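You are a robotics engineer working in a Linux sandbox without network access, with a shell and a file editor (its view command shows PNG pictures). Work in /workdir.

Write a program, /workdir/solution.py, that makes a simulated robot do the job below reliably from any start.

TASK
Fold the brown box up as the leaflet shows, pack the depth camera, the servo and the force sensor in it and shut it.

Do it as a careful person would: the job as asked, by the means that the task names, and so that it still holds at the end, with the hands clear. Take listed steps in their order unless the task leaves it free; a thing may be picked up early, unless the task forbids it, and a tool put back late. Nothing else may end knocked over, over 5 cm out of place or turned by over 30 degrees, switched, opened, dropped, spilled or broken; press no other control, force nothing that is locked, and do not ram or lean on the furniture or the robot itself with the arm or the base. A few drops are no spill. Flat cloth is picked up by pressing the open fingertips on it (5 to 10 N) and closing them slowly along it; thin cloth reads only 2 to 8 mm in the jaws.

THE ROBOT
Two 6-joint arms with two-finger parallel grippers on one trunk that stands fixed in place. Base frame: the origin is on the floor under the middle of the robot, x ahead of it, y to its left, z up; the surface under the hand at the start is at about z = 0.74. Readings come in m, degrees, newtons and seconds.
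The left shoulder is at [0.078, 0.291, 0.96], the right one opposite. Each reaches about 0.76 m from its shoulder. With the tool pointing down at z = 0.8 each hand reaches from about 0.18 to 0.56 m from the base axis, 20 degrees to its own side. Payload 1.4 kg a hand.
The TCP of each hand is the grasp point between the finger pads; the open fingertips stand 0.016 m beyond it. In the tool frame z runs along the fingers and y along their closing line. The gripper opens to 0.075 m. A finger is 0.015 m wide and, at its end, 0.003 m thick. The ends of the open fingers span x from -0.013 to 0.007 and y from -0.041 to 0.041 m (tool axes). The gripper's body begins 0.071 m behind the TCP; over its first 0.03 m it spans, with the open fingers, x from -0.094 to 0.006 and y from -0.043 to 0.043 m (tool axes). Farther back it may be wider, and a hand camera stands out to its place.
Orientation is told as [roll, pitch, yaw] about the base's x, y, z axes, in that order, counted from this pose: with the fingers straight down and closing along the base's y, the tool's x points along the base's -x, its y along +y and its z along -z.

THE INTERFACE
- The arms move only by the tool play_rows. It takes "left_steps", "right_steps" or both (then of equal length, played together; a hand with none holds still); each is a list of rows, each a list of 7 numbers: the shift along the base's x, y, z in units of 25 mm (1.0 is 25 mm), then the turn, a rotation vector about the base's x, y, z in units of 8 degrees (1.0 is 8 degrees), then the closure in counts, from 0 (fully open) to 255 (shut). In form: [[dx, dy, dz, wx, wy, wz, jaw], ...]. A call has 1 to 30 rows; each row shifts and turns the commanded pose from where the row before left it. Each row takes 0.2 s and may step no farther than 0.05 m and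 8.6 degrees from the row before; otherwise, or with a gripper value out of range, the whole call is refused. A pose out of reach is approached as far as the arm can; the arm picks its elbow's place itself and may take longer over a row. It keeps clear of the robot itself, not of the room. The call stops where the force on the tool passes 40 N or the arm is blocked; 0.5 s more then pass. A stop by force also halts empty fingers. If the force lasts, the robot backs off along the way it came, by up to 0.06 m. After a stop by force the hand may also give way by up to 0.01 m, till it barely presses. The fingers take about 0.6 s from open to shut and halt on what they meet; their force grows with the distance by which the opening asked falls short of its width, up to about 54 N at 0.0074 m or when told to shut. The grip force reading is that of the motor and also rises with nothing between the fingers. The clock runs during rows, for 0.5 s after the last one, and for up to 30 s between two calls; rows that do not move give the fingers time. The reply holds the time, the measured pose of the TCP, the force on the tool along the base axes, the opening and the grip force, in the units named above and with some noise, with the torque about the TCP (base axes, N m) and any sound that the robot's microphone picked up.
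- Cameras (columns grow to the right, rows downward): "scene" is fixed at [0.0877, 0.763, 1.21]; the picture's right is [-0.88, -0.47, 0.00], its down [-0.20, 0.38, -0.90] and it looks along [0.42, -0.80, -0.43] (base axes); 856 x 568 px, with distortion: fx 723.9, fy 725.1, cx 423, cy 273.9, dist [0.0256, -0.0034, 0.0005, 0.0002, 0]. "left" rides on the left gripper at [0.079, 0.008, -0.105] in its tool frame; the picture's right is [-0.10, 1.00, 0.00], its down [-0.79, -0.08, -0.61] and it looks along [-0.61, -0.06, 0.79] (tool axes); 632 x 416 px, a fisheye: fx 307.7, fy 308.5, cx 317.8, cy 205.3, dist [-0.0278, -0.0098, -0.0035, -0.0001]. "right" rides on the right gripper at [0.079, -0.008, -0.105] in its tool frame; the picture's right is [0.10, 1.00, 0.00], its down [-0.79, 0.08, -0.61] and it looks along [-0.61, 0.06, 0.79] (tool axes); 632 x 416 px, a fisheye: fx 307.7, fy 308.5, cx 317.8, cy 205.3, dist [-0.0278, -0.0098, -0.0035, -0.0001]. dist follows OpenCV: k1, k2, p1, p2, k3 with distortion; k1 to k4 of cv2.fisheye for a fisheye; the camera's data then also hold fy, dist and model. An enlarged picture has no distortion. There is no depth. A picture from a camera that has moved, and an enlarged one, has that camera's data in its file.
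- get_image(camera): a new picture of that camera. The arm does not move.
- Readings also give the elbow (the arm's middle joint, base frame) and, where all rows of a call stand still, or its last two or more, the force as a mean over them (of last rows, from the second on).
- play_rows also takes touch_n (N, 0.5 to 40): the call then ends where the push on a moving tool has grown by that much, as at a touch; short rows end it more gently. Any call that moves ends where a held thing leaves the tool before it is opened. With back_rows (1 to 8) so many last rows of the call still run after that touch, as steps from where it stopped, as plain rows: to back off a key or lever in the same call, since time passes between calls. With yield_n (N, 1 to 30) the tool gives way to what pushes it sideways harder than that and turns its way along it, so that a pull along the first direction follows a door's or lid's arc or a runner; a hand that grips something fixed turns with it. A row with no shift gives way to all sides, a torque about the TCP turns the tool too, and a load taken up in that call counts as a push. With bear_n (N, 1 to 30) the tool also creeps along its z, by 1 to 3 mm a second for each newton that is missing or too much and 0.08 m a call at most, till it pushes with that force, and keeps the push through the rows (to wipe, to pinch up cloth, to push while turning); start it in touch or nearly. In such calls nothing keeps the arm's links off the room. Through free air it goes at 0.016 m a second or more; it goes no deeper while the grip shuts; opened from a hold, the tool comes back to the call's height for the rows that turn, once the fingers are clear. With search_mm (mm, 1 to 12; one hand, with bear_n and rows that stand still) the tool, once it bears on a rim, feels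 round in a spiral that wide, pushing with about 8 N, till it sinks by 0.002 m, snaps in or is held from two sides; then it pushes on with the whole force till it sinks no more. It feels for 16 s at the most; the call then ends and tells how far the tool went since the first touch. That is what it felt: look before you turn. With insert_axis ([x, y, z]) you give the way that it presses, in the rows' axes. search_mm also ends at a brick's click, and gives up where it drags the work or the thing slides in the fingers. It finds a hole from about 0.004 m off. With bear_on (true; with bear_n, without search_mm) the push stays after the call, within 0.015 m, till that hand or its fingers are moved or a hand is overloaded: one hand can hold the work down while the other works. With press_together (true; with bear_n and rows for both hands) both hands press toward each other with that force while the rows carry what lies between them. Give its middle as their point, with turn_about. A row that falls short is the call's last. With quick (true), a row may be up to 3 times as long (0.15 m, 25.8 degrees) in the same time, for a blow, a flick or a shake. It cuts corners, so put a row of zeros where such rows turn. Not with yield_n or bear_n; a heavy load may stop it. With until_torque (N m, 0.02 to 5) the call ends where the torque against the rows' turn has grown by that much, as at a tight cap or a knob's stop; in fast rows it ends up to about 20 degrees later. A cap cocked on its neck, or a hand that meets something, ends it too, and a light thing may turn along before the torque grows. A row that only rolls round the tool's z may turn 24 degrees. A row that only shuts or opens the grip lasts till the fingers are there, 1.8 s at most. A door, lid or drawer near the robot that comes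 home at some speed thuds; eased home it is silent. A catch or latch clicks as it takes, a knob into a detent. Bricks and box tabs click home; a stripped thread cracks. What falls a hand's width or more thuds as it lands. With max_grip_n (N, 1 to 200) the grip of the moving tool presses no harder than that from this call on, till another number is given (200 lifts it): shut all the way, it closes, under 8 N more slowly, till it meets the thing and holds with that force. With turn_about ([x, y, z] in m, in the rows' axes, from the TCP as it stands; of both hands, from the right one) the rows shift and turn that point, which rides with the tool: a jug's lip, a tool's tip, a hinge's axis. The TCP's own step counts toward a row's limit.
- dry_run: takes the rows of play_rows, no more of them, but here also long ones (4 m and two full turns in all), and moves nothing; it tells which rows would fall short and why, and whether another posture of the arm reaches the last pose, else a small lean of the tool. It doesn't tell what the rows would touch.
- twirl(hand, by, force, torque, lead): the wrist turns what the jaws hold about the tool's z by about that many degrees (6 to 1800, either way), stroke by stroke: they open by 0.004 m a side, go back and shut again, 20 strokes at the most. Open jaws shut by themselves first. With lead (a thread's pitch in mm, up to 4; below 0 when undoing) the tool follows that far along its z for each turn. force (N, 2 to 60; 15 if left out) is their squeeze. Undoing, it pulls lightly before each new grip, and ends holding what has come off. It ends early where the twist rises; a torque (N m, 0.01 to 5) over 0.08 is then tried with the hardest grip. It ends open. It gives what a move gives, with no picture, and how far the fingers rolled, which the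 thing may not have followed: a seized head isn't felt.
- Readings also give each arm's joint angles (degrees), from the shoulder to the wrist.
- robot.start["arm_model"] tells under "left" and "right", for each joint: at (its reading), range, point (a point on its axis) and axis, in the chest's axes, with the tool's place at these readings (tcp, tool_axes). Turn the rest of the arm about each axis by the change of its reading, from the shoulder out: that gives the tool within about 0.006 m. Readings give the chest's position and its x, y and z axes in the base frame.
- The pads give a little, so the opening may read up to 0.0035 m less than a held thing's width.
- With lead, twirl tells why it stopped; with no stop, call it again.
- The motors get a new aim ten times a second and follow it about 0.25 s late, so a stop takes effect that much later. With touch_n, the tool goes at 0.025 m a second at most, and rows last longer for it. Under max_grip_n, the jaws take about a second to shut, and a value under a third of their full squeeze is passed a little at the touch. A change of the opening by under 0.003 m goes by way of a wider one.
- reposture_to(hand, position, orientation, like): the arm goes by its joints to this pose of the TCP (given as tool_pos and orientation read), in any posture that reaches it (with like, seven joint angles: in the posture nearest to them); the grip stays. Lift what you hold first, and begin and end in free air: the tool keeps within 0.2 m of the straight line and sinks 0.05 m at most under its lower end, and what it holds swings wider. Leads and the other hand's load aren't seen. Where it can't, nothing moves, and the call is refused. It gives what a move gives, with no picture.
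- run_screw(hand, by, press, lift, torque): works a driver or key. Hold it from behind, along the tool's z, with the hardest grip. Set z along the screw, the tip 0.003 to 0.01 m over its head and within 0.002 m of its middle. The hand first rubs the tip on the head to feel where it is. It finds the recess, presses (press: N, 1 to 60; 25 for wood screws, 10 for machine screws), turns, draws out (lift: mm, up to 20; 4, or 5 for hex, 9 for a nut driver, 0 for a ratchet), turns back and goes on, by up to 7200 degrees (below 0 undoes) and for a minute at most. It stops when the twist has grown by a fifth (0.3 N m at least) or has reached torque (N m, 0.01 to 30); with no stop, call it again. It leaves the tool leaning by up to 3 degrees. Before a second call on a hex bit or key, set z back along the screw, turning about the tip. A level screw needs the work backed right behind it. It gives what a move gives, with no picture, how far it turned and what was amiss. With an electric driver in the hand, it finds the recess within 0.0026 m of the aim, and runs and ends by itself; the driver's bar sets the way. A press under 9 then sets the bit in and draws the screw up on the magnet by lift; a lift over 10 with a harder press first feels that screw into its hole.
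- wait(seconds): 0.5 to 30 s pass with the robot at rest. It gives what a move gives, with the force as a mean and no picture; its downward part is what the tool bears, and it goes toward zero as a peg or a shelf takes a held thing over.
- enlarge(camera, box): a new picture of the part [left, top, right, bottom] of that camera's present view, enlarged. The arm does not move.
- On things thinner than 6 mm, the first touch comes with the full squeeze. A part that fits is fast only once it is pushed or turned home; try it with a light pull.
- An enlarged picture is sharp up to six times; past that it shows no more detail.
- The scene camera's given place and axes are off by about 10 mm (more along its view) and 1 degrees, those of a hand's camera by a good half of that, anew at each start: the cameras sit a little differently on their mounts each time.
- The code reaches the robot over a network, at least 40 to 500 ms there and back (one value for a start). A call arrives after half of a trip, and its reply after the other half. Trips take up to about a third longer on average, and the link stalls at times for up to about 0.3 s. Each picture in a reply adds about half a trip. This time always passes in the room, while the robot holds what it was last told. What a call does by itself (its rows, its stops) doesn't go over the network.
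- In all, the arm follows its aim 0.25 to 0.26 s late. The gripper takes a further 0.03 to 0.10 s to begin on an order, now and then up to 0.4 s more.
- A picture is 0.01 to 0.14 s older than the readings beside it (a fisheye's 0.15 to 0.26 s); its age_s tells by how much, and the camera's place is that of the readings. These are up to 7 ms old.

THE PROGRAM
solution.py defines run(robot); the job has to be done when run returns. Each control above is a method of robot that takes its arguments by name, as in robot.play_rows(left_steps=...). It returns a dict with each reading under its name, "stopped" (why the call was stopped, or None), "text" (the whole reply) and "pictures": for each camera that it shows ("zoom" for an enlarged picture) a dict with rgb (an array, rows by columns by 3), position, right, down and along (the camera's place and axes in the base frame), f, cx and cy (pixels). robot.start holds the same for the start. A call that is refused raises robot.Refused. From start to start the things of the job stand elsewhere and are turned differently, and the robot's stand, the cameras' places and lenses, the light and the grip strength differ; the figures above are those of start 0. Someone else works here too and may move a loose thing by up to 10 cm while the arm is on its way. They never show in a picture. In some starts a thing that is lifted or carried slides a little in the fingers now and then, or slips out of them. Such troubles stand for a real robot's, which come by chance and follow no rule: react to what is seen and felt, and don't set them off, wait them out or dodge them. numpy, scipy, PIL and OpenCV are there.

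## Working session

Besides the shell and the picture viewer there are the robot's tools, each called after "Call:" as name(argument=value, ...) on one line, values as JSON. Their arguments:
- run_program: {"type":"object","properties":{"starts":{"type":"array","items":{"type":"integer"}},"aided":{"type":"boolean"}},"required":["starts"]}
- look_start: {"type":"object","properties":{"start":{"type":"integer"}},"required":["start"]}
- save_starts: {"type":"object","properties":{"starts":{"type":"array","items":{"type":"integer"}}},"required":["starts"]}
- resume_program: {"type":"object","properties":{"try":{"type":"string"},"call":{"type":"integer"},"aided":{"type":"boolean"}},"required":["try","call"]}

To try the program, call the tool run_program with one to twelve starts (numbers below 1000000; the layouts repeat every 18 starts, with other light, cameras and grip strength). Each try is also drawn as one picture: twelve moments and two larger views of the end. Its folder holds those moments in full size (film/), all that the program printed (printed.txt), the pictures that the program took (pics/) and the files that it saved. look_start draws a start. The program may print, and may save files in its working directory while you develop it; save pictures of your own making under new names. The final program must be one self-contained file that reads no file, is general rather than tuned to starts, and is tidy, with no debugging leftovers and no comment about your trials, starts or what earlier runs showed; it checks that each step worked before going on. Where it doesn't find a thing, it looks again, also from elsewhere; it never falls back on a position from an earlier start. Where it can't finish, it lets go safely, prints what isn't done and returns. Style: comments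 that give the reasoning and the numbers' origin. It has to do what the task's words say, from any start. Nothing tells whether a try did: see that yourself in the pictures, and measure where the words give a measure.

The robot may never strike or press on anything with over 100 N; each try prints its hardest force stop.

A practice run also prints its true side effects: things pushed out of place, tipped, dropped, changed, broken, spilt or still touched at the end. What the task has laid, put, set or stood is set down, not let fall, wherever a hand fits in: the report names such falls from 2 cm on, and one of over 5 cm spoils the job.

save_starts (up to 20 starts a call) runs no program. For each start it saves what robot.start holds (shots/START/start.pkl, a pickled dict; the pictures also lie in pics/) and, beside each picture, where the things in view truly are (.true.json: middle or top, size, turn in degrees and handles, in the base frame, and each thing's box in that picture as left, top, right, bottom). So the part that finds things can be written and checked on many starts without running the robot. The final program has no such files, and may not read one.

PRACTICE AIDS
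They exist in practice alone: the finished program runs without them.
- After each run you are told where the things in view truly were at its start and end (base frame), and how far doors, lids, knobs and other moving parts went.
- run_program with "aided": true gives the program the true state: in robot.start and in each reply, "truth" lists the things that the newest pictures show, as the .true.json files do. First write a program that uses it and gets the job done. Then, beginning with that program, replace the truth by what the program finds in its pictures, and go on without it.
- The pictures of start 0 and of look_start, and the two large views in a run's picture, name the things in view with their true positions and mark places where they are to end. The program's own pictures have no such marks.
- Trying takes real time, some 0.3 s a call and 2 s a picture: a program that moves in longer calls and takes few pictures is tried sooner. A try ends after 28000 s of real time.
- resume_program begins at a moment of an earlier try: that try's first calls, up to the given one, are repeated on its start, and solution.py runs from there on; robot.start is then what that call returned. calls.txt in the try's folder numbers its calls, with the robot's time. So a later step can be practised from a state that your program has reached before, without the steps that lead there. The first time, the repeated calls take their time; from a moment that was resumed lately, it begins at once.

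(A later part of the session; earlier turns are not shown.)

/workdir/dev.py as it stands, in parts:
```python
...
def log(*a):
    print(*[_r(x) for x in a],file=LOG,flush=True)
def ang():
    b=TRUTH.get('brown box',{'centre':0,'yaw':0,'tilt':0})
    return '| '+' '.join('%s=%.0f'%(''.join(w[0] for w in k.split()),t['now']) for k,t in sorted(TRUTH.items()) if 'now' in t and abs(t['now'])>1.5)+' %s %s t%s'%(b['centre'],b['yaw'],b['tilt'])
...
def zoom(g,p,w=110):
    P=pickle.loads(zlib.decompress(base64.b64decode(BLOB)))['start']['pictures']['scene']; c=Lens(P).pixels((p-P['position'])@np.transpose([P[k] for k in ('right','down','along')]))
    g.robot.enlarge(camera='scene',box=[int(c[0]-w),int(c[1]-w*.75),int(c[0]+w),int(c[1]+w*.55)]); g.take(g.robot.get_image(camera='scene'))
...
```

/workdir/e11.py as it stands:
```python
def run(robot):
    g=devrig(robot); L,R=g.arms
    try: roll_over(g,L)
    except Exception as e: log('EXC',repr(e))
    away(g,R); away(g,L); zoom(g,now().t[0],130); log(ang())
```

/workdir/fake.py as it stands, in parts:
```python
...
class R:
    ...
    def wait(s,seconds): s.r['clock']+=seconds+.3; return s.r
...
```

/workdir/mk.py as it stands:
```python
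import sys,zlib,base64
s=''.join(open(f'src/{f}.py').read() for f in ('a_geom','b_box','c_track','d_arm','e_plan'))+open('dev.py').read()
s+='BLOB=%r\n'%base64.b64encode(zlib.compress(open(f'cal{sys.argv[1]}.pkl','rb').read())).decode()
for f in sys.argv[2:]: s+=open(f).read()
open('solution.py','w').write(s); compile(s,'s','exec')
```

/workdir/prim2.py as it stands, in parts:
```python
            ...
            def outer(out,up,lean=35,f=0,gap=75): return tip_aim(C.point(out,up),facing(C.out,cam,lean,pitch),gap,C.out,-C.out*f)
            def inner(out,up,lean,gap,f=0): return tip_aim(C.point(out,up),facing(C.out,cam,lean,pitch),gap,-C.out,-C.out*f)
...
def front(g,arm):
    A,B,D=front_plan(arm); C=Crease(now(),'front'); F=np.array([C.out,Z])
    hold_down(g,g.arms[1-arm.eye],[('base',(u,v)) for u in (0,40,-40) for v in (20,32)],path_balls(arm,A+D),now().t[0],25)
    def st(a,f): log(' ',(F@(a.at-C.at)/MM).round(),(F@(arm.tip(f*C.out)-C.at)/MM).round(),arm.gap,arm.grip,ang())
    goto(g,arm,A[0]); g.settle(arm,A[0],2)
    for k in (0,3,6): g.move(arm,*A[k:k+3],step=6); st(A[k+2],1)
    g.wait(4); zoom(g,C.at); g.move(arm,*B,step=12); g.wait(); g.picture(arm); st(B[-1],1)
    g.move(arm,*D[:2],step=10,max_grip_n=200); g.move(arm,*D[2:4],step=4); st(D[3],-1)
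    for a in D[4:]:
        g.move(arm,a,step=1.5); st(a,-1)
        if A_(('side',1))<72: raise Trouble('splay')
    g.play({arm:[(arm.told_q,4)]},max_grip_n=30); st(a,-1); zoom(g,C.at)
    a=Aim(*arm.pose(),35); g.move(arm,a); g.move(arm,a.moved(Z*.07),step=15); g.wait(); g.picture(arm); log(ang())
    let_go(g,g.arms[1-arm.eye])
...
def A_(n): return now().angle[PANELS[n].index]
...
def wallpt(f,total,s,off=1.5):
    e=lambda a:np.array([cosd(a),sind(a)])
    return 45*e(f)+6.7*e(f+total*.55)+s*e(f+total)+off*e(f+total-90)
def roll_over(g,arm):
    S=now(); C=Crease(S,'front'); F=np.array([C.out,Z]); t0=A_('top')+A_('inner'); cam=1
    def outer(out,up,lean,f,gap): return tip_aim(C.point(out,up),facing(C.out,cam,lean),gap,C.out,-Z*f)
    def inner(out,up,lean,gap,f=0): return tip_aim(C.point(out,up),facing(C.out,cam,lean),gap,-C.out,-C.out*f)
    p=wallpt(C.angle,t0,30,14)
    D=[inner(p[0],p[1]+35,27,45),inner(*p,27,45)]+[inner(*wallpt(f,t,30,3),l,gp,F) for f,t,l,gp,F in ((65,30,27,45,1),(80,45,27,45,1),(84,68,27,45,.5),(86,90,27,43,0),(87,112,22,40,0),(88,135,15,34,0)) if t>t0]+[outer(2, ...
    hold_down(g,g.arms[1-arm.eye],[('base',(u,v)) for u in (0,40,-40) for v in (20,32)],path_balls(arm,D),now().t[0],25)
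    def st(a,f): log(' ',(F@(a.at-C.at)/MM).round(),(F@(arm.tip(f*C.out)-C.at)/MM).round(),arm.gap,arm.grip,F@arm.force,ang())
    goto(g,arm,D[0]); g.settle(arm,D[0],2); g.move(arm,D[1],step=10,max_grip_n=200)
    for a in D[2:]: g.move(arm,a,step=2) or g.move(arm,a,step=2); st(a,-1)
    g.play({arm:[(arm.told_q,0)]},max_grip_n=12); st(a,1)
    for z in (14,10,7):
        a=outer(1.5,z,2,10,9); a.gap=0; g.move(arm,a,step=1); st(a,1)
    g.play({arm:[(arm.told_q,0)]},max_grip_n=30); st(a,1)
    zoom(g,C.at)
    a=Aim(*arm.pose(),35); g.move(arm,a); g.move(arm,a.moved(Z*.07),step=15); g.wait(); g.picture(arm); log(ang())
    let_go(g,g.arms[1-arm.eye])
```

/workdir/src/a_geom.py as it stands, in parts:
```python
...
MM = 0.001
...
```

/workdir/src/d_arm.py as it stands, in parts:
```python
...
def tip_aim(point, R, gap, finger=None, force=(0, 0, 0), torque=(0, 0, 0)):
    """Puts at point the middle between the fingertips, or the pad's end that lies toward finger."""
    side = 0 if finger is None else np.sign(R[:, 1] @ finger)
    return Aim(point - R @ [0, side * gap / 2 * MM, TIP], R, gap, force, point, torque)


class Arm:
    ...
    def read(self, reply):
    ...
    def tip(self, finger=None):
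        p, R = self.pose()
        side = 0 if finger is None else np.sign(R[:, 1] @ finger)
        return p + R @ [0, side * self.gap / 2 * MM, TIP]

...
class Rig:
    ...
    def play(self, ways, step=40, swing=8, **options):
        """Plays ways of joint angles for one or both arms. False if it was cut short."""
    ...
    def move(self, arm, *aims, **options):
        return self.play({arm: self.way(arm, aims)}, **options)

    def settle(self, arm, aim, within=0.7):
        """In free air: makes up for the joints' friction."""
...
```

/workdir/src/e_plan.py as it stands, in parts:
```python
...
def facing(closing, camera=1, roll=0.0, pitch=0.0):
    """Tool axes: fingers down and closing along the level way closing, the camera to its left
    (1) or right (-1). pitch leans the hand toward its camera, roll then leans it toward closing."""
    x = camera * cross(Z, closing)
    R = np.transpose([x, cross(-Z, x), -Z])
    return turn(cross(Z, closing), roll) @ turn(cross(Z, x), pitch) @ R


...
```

Call:
resume_program(try="029_start6", call=243, aided=true)

```text
start 6: the program ran to its end; ended at 589 s after 33 calls; force stops 0; side effects: none; picture: runs/030_start6/film.png
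truly, at the start (base frame, m): brown box middle [0.382, -0.057, 0.741], turned -156.0 degrees; depth camera middle [0.273, -0.378, 0.75], turned -25.0 degrees; brown box inside top [0.382, -0.059, 0.743], turned -156.0 degrees; servo middle [0.338, 0.31, 0.75], turned -15.0 degrees; force sensor middle [0.208, 0.145, 0.749], turned -21.0 degrees; brown box right back ear middle [0.316, -0.188, 0.741], turned to 0.0 degrees (shut 90.0, open 0.0); brown box right lid wing middle [0.362, -0.265, 0.741], turned to 0.0 degrees (shut 90.0, open 0.0); brown box back wall middle [0.42, -0.141, 0.741], turned to -0.0 degrees (shut 90.0, open 0.0); brown box right side middle [0.278, -0.105, 0.741], turned to 0.0 degrees (shut 90.0, open 0.0); brown box lid middle [0.455, -0.22, 0.741], turned to -0.0 degrees (shut 90.0, open 0.0); brown box inner wall middle [0.323, 0.073, 0.741], turned to 0.0 degrees (shut 90.0, open 0.0); brown box lid flap middle [0.489, -0.295, 0.741], turned to 0.0 degrees (shut 90.0, open 0.0); brown box wall top middle [0.333, 0.05, 0.741], turned to -0.0 degrees (shut 90.0, open 0.0); brown box front wall middle [0.344, 0.026, 0.741], turned to -0.0 degrees (shut 90.0, open 0.0); brown box right front ear middle [0.239, -0.019, 0.741], turned to -0.0 degrees (shut 90.0, open 0.0); brown box left back ear middle [0.523, -0.094, 0.741], turned to 0.0 degrees (shut 90.0, open 0.0)
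truly, at the end (base frame, m): brown box middle [0.408, 0.021, 0.741], turned -172.0 degrees; depth camera middle [0.273, -0.378, 0.75], turned -25.0 degrees; brown box inside top [0.408, 0.019, 0.743], turned -172.0 degrees; servo middle [0.338, 0.31, 0.75], turned -15.0 degrees; force sensor middle [0.208, 0.145, 0.749], turned -21.0 degrees; brown box lid flap middle [0.444, -0.237, 0.742], turned to 0.3 degrees (shut 90.0, open 0.0); brown box right lid wing middle [0.33, -0.173, 0.742], turned to 0.3 degrees (shut 90.0, open 0.0); brown box lid middle [0.432, -0.156, 0.742], turned to 0.0 degrees (shut 90.0, open 0.0); brown box right back ear middle [0.349, -0.059, 0.767], turned to 79.4 degrees (shut 90.0, open 0.0); brown box wall top middle [0.395, 0.116, 0.781], turned to 33.9 degrees (shut 90.0, open 0.0); brown box back wall middle [0.421, -0.07, 0.741], turned to 0.0 degrees (shut 90.0, open 0.0); brown box left lid wing middle [0.536, -0.145, 0.742], turned to 0.5 degrees (shut 90.0, open 0.0); brown box inner wall middle [0.398, 0.096, 0.793], turned to 71.0 degrees (shut 90.0, open 0.0); brown box right front ear middle [0.333, 0.078, 0.767], turned to 86.3 degrees (shut 90.0, open 0.0); brown box front wall middle [0.397, 0.103, 0.76], turned to 52.7 degrees (shut 90.0, open 0.0); brown box left back ear middle [0.486, -0.041, 0.766], turned to 75.7 degrees (shut 90.0, open 0.0)
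truly, parts that move: brown box right back ear turns from 90 (shut) to 0 (open) degrees: 0 at the start, 0 to 79.5 on the way, 79.4 at the end; brown box right lid wing turns from 90 (shut) to 0 (open) degrees: 0 at the start, 0 to 0.3 on the way, 0.3 at the end; brown box back wall turns from 90 (shut) to 0 (open) degrees: -0 at the start, -0 to 0.2 on the way, 0 at the end; brown box right side turns from 90 (shut) to 0 (open) degrees: 0 at the start, 0 to 87.9 on the way, 82.7 at the end; brown box lid turns from 90 (shut) to 0 (open) degrees: -0 at the start, -0.1 to -0 on the way, 0 at the end; brown box inner wall turns from 90 (shut) to 0 (open) degrees: 0 at the start, 0 to 122.3 on the way, 71 at the end; brown box lid flap turns from 90 (shut) to 0 (open) degrees: 0 at the start, 0 to 0.3 on the way, 0.3 at the end; brown box wall top turns from 90 (shut) to 0 (open) degrees: -0 at the start, -0 to 60.8 on the way, 33.9 at the end
```

```bash
cd /workdir; ./lg 030 60 200 | sed 's/lbe=.. //; s/rbe=.. //; s/\[0.40.*\] -174.0//'
```

```text
030_start6/log.txt
HOLD right [8.2, 33.0, 23.0, 'base', [0, 32], -90, 25]
 bear 2 [-0.8, 4.8, 21.4] 6.5
  [-33.0, 41.0] [-32.0, 43.0] 40.9 3.1 [5.1, 5.4] | fw=77 iw=80 lfe=92 ls=85 rfe=104 rs=87 wt=34  t0
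  [-29.0, 29.0] [-31.0, 29.0] 34.0 1.5 [1.8, 3.6] | fw=85 iw=92 lfe=89 ls=86 rfe=89 rs=86 wt=39  t0
  [2.0, 20.0] [-19.0, 22.0] 18.7 3.1 [4.2, 4.1] | fw=89 iw=111 lfe=90 ls=86 rfe=90 rs=86 wt=46  t0
TEXT stopped in row 2 (left hand): the held thing left the tool; the commanded pose is now the measured one []
  [2.0, 19.0] [-14.0, 16.0] 13.2 2.8 [2.3, 5.5] | fw=90 iw=120 lfe=90 ls=88 rfe=90 rs=88 wt=50  t0
  [2.0, 19.0] [-1.0, 16.0] 10.3 14.9 [2.4, 6.1] | fw=91 iw=122 lfe=90 ls=88 rfe=90 rs=88 wt=53  t0
  [2.0, 14.0] [1.0, 11.0] 9.2 11.6 [2.1, 15.2] | fw=91 iw=120 lfe=90 ls=88 rfe=90 rs=88 wt=60  t0
  [2.0, 10.0] [1.0, 8.0] 9.2 11.9 [1.4, 16.5] | fw=90 iw=119 lfe=90 ls=88 rfe=90 rs=88 wt=60  t0
  [2.0, 7.0] [1.0, 5.0] 9.3 12.0 [0.4, 16.3] | fw=90 iw=119 lfe=90 ls=88 rfe=90 rs=88 wt=61  t0
  [2.0, 7.0] [0.0, 4.0] 8.8 31.7 [-0.6, 16.5] | fw=90 iw=119 lfe=90 ls=88 rfe=90 rs=88 wt=61  t0
| fw=53 iw=71 lfe=84 ls=85 rfe=86 rs=83 wt=34 [0.408, 0.02, 0.741] -172.0 t0
TEXT None ['right hand out of reach, approached as far as the arm can: row 22 (row 22: joint 4 at its end (1 is at the shoulder); short by 0.011 m and 2.0 degrees']
| fw=53 iw=71 lfe=84 ls=85 rfe=86 rs=83 wt=34 [0.408, 0.021, 0.741] -172.0 t0
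```

```bash
cd /workdir
python3 - <<'E'
s=open('prim2.py').read()
a=s.index("    D=[inner(p[0],p[1]+35"); b=s.index("    zoom(g,C.at)\n    a=Aim")
s=s[:a]+'''    P=lambda rows:[inner(*wallpt(f,t,30,3),l,gp,F) for f,t,l,gp,F in rows]
    D=[inner(p[0],p[1]+35,27,45),inner(*p,27,45)]; D1=P(((65,30,27,45,1),(78,50,27,45,1),(80,75,27,45,0),(80,100,27,45,0)))
    D2=P(((76,65,30,45,0),(72,45,35,42,0))); D3=P(((86,55,38,42,0),(88,72,36,41,1),(88,92,28,39,1),(88,114,20,37,1),(89,136,14,32,1)))+[outer(1.5,20,7,0,20)]
    def st(a,f): log(' ',(F@(a.at-C.at)/MM).round(),(F@(arm.tip(f*C.out)-C.at)/MM).round(),arm.gap,arm.grip,F@arm.force,ang())
    g.move(arm,D[0]); g.settle(arm,D[0],2); g.move(arm,D[1],step=10,max_grip_n=200)
    g.move(arm,*D1,step=3); st(D1[-1],-1); g.wait(3); st(D1[-1],-1); g.move(arm,*D2,step=6); st(D2[-1],-1)
    for a in D3: g.move(arm,a,step=2) or g.move(arm,a,step=2); st(a,-1)
    g.play({arm:[(arm.told_q,0)]},max_grip_n=12); st(a,1)
    g.play({arm:[(arm.told_q,0)]},max_grip_n=45); st(a,1)
    for lean in (4,-3,4,-3):
        if A_('top')>80: break
        a=tip_aim(arm.tip(C.out),facing(C.out,cam,lean),arm.gap,C.out,-Z*26); a.gap=0; g.move(arm,a,step=2,swing=3); st(a,1)
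'''+s[b:]
s=s.replace("6.7*e(f+total*.55)","6.7*e(f+total*.65)")
open('prim2.py','w').write(s)
E
python3 mk.py 6 prim.py prim2.py e11.py; python3 fake.py 6 029; grep get_image runs/029_start6/calls.txt | tail -6
```

```text
ok 56.099999999999994
204 444.6 s get_image
220 478.6 s get_image
223 483.3 s get_image
234 509.0 s get_image
238 514.0 s get_image
243 527.0 s get_image
```

```bash
cd /workdir; ls; cat mk.py; cat lg
```

```text
cal11.pkl
cal2.pkl
cal6.pkl
calfit.py
calfit2.py
cam.py
dev.py
e1.py
e10.py
e11.py
e2.py
e3.py
e4.py
e5.py
e6.py
e7.py
e8.py
e9.py
fake.py
flatfit.py
kin.py
lay.py
lg
lib0.py
lib1.py
log.txt
mk.py
mont.py
pics
prim.py
prim2.py
runs
shots
solution.py
src
start0
t1.py
t2.py
t3.py
t4.py
t5.py
t6.py
v
import sys,zlib,base64
s=''.join(open(f'src/{f}.py').read() for f in ('a_geom','b_box','c_track','d_arm','e_plan'))+open('dev.py').read()
s+='BLOB=%r\n'%base64.b64encode(zlib.compress(open(f'cal{sys.argv[1]}.pkl','rb').read())).decode()
for f in sys.argv[2:]: s+=open(f).read()
open('solution.py','w').write(s); compile(s,'s','exec')
#!/bin/bash
# lg RUN [lines] [width]
for f in /workdir/runs/$1*/log.txt; do echo "== $f" | sed 's/.*runs.//'; grep -v '^DRY' $f | cut -c1-${3:-170} | head -${2:-45}; done
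```

```bash
cd /workdir; cat src/a_geom.py src/b_box.py
```

```text
import cv2
import numpy as np
from scipy.spatial.transform import Rotation

TABLE = 0.74                      # height of the table top, as the task gives it
MM = 0.001
X, Y, Z = np.eye(3)
DOWN = np.diag([-1.0, 1.0, -1.0])  # the tool's axes at orientation [0, 0, 0]
TIP = 0.016                       # the fingertips stand this far beyond the TCP
OPEN = 75.0                       # widest opening, mm


def rot(vec):
    """Rotation matrix of a rotation vector in radians."""
    return cv2.Rodrigues(np.asarray(vec, float))[0]


def turn(axis, degrees):
    return rot(np.asarray(axis, float) * np.radians(degrees))


def rotvec(matrix):
    return Rotation.from_matrix(matrix).as_rotvec()


def norm(vec):
    return np.linalg.norm(vec, axis=-1)


def unit(vec):
    vec = np.asarray(vec, float)
    return vec / (norm(vec)[..., None] + 1e-12)


def cross(a, b):
    """np.cross without its overhead, which would dominate the kinematics."""
    a, b = np.asarray(a), np.asarray(b)
    return a[..., [1, 2, 0]] * b[..., [2, 0, 1]] - a[..., [2, 0, 1]] * b[..., [1, 2, 0]]


def spins(axes, points):
    """Twists (6 x n: velocity of the origin, then spin) of turns about axes through points."""
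    return np.hstack([cross(points, axes), axes]).T


def shifts(ways):
    """Twists (6 x n) of shifts along ways."""
    return np.hstack([ways, np.zeros_like(ways)]).T


def inside(polygon, points):
    """Which 2-D points lie in the polygon (even-odd rule)."""
    a, b = polygon, np.roll(polygon, -1, 0)
    x, y = points[..., 0, None], points[..., 1, None]
    at = a[:, 0] + (y - a[:, 1]) * (b[:, 0] - a[:, 0]) / (b[:, 1] - a[:, 1] + 1e-15)
    return (((a[:, 1] > y) != (b[:, 1] > y)) & (x < at)).sum(-1) % 2 == 1


def sample(image, pixels):
    """Bilinear values of an image at pixels (..., 2)."""
    flat = np.float32(pixels).reshape(len(pixels), -1, 2)
    out = cv2.remap(image, flat, None, cv2.INTER_LINEAR, borderMode=cv2.BORDER_CONSTANT)
    return out.reshape(pixels.shape[:-1] + image.shape[2:])


class Lens:
    """Maps between a camera's own axes and its pixels."""

    def __init__(self, picture):
        self.f = np.array([picture['f'], picture.get('fy', picture['f'])])
        self.c = np.array([picture['cx'], picture['cy']])
        self.fisheye = picture.get('model') == 'fisheye'
        dist = list(picture.get('dist', [0] * 5))
        # The tangential terms of the scene camera are below a tenth of a pixel.
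        self.k = dist[:4] if self.fisheye else [dist[0], dist[1], dist[4], 0]

    def stretch(self, r):
        k, s = self.k, r * r
        return 1 + s * (k[0] + s * (k[1] + s * (k[2] + s * k[3])))

    def pixels(self, points):
        side = norm(points[..., :2]) + 1e-12
        angle = np.minimum(np.arctan2(side, points[..., 2]), 1.4 if self.fisheye else 1.0)
        r = angle if self.fisheye else np.tan(angle)
        return self.c + self.f * points[..., :2] * (r * self.stretch(r) / side)[..., None]

    def rays(self, pixels):
        off = (pixels - self.c) / self.f
        seen = r = np.minimum(norm(off), 1.15)
        for _ in range(8):
            r = seen / self.stretch(r)
        angle = (r if self.fisheye else np.arctan(r))[..., None]
        return np.concatenate([unit(off) * np.sin(angle), np.cos(angle)], -1)


class Chain:
    """An arm's kinematics from robot.start['arm_model'], and a model of their errors.

    The errors are 6 joint offsets, 6 of the arm's foot, the sag of 5 joints for each metre
    of the gripper's lever, and 6 of the camera's mount. USUAL and SPREAD are their size for
    this make of arm; their values are found anew from pictures of the blank.
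    """

    JOINTS = [0, 1, 3, 4, 5, 6]    # the third of the seven readings is no joint
    USUAL = np.r_[0, 0.003, 0.003, 0, 0, 0, 0, 0, -0.002, 0.002, -0.015, 0, 0.019, 0.008, 0.04, 0.03, 0.01, [0] * 6]
    SPREAD = np.r_[0.014, 0.006, 0.006, [0.035] * 3, 0.01, 0.002, 0.003, 0.003, 0.004, 0.003,
                   0.006, 0.008, 0.02, 0.025, 0.02, [0.006] * 3, [0.009] * 3]

    def __init__(self, model, chest):
        self.at = np.radians(model['at'])[self.JOINTS]
        self.range = np.radians(model['range'])[self.JOINTS]
        self.point = np.array(model['point'])[self.JOINTS] + chest
        self.axis = unit(np.array(model['axis'])[self.JOINTS])
        self.tcp = np.array(model['tcp']) + chest
        self.axes = Rotation.from_matrix(np.array(model['tool_axes']).T).as_matrix()

    def forward(self, q):
        """TCP, tool axes, joint axes and joint points as the readings would tell them."""
        R, t, axes, points = np.eye(3), np.zeros(3), [], []
        for axis, point, angle in zip(self.axis, self.point, q - self.at):
            axes.append(R @ axis)
            points.append(R @ point + t)
            R = R @ rot(axis * angle)
            t = points[-1] - R @ point
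        return R @ self.tcp + t, R @ self.axes, np.array(axes), np.array(points)

    @staticmethod
    def levers(p, R, axes, points):
        """The lever of the gripper's weight about each joint."""
        return cross(p + R @ [-0.035, 0, -0.1] - points, axes)[:, 2]

    def true(self, q, err):
        """The same as forward, with the errors put in."""
        sag = self.levers(*self.forward(q)) * np.r_[0, err[12:17]]
        p, R, axes, points = self.forward(q + err[:6] + sag)
        foot = rot(err[9:12])
        return points[0] + foot @ (p - points[0]) + err[6:9], foot @ R, axes, points

    def solve(self, p, R, q, err=None):
        """Joint angles near q for a pose: a read one, or with err a true one. None if there are none."""
        weight = np.array([1, 1, 1, 0.2, 0.2, 0.2])
        for _ in range(40):
            p1, R1, axes, points = self.forward(q) if err is None else self.true(q, err)
            miss = np.r_[p - p1, cv2.Rodrigues(R @ R1.T)[0][:, 0]] * weight
            if np.abs(miss).max() < 2e-5:
                return q
            J = np.hstack([cross(axes, p1 - points), axes]).T * weight[:, None]
            step = np.linalg.solve(J.T @ J + 1e-5 * np.eye(6), J.T @ miss)
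            q = q + step * min(1, 0.4 / np.abs(step).max())
        return None

    def margin(self, q):
        """Degrees left to the nearest joint limit."""
        if q is None:
            return -90.0
        return np.degrees(min((q - self.range[:, 0]).min(), (self.range[:, 1] - q).min()))


# ---------------------------------------------------------------- the blank
# Measured in mm on pictures of the flat blank. u runs across the box, v from its front
# wall to its lid, and the origin is on the table under the middle of the base.
CARD = 3.0


def mirrored(half):
    return half + [(-u, v) for u, v in reversed(half)]


def blank_panels():
    """name: (parent, a point of the crease, the way out from the crease, outline)."""
    panels = {
        'base': (None, (0, 0), (0, 1), mirrored([(91.6, -69.1), (91.6, 69.1)])),
        'front': ('base', (0, -69.1), (0, -1), mirrored([(92.6, -114.1), (92.6, -69.1)])),
        'top': ('front', (0, -114.1), (0, -1), mirrored([(88.6, -120.8), (88.6, -114.1)])),
        'inner': ('top', (0, -120.8), (0, -1), mirrored(
            [(33, -163.6), (34.5, -166.7), (65.5, -166.7), (67, -163.6), (85.5, -163.6), (88.6, -120.8)])),
        'back': ('base', (0, 69.1), (0, 1), mirrored([(91.3, 69.1), (91.3, 114.1)])),
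        'lid': ('back', (0, 114.1), (0, 1), mirrored([(87.0, 114.1), (87.0, 242.1)])),
        'flap': ('lid', (0, 242.1), (0, 1), mirrored([(82, 242.1), (70.5, 278.8)])),
    }
    paired = {
        'side': ('base', (91.6, 0), (1, 0), [(91.6, -66.5), (136.6, -66.5), (136.6, 66.5), (91.6, 66.5)]),
        'front ear': ('side', (114.5, -65.7), (0, -1),
                      [(94.5, -124.3), (124.4, -124.3), (134.4, -104.4), (134.4, -65.7), (94.5, -65.7)]),
        'back ear': ('side', (114.5, 65.7), (0, 1),
                     [(94.5, 65.7), (134.4, 65.7), (134.4, 98.4), (124.4, 118.3), (94.5, 118.3)]),
        'wing': ('lid', (87.0, 190), (1, 0),
                 [(87.0, 121), (94, 122.5), (101.8, 127.3), (109.4, 135.6), (117, 147.7),
                  (123.8, 161.6), (123.8, 221.3), (87.0, 235.5)]),
    }
    for name, (parent, at, out, outline) in paired.items():
        for s in (1, -1):
            panels[name, s] = ((parent, s) if parent in paired else parent, (s * at[0], at[1]),
                               (s * out[0], out[1]), [(s * u, v) for u, v in outline[::s]])
    return panels


class Panel:
    """A stiff piece of the blank, in m and in the flat blank's axes."""

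    def __init__(self, index, parent, at, out, outline):
        self.index, self.parent = index, parent
        self.at = np.array([*at, CARD / 2]) * MM
        self.out = np.array([*out, 0.0])
        self.axis = cross(self.out, Z)             # folding turns about this axis
        self.outline = np.array(outline) * MM       # anticlockwise
        self.length = ((self.outline - self.at[:2]) @ self.out[:2]).max() / MM
        self.line = [index] + (parent.line if parent else [])


PANELS = {}
for _name, (_parent, *_rest) in blank_panels().items():
    PANELS[_name] = Panel(len(PANELS), PANELS.get(_parent), *_rest)
SLOT = [(32, -64.9), (32, -60), (68.5, -60), (68.5, -64.9)]


def blank_edges(step=4 * MM):
    """Points along all panels' edges: place, way out, panel, and the crease there (or 0)."""
    rows = []
    loops = [(panel, panel.outline) for panel in PANELS.values()]
    loops += [(PANELS['base'], np.array([(s * u, v) for u, v in SLOT[::s]]) * MM) for s in (1, -1)]
    for panel, loop in loops:
        for a, b in zip(loop, np.roll(loop, -1, 0)):
            count, out = int(norm(b - a) / step), unit([b[1] - a[1], a[0] - b[0]])
            for k in range(count if count > 1 else 0):
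                at = a + (b - a) * (k + 0.5) / count
                crease = [max(other.index, panel.index) for other in PANELS.values()
                          if (other.parent is panel or panel.parent is other)
                          and inside(other.outline, at + 0.3 * MM * out)]
                rows.append([*at, CARD / 2 * MM, *out, 0, panel.index, max(crease, default=0)])
    rows = np.array(rows)
    return rows[:, :3], rows[:, 3:6], rows[:, 6].astype(int), rows[:, 7].astype(int)


EDGE_AT, EDGE_OUT, EDGE_PANEL, EDGE_CREASE = blank_edges()
HANGS_ON = np.array([[k in panel.line for k in range(1, len(PANELS))] for panel in PANELS.values()])


class Shape:
    """The box in one state: x, y, lift, two tilts, yaw, then each crease's angle (radians)."""

    def __init__(self, state):
        self.state = state
        self.angle = np.degrees(np.r_[0, state[6:]])
        R, t = [rot([state[3], state[4], 0]) @ rot(Z * state[5])], [state[:3] + Z * TABLE]
        for panel in list(PANELS.values())[1:]:
            k = panel.parent.index
            R.append(R[k] @ rot(panel.axis * state[5 + panel.index]))
            t.append(t[k] + (R[k] - R[-1]) @ panel.at)
        self.R, self.t = np.array(R), np.array(t)

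    def point(self, name, flat):
        """Where a panel's point, given in mm on the flat blank, now is."""
        k = PANELS[name].index
        return np.asarray(flat, float) * MM @ self.R[k].T + self.t[k]

    def local(self, point, name='base'):
        k = PANELS[name].index
        return (point - self.t[k]) @ self.R[k] / MM

    def twists(self):
        panels = list(PANELS.values())[1:]
        axes = np.array([self.R[p.index] @ p.axis for p in panels])
        points = np.array([self.R[p.index] @ p.at + self.t[p.index] for p in panels])
        return np.hstack([shifts(np.eye(3)), spins(np.eye(3), self.t[0]), spins(axes, points)])

    def hides(self, eye, points, own):
        """Which points (on the panels own) lie behind another panel."""
        hidden = np.zeros(len(points), bool)
        for panel in PANELS.values():
            k = panel.index
            e, p = (eye - self.t[k]) @ self.R[k], (points - self.t[k]) @ self.R[k]
            for level in (0.2 * MM, (CARD - 0.2) * MM):
                part = (level - e[2]) / (p[:, 2] - e[2] + 1e-12)
                test = np.flatnonzero((part > 0) & (part < 1) & (own != k) & ~hidden)
                hidden[test] = inside(panel.outline, e[:2] + part[test, None] * (p[test] - e)[:, :2])
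        return hidden

    def edges(self, eye):
        """The edge points as an eye sees them: the rim of the face that it sees, the far rim
        of the cut (the same where the cut is turned away), the way out and the way along."""
        R = self.R[EDGE_PANEL]
        mid = np.einsum('nij,nj->ni', R, EDGE_AT) + self.t[EDGE_PANEL]
        out, up = np.einsum('nij,nj->ni', R, EDGE_OUT), R[:, :, 2]
        face = np.sign(((eye - mid) * up).sum(1))[:, None] * up * CARD / 2 * MM
        shows = (((eye - mid) * out).sum(1) > 0)[:, None]
        return mid + face, np.where(shows, mid - face, mid + face), out, cross(up, out)
```

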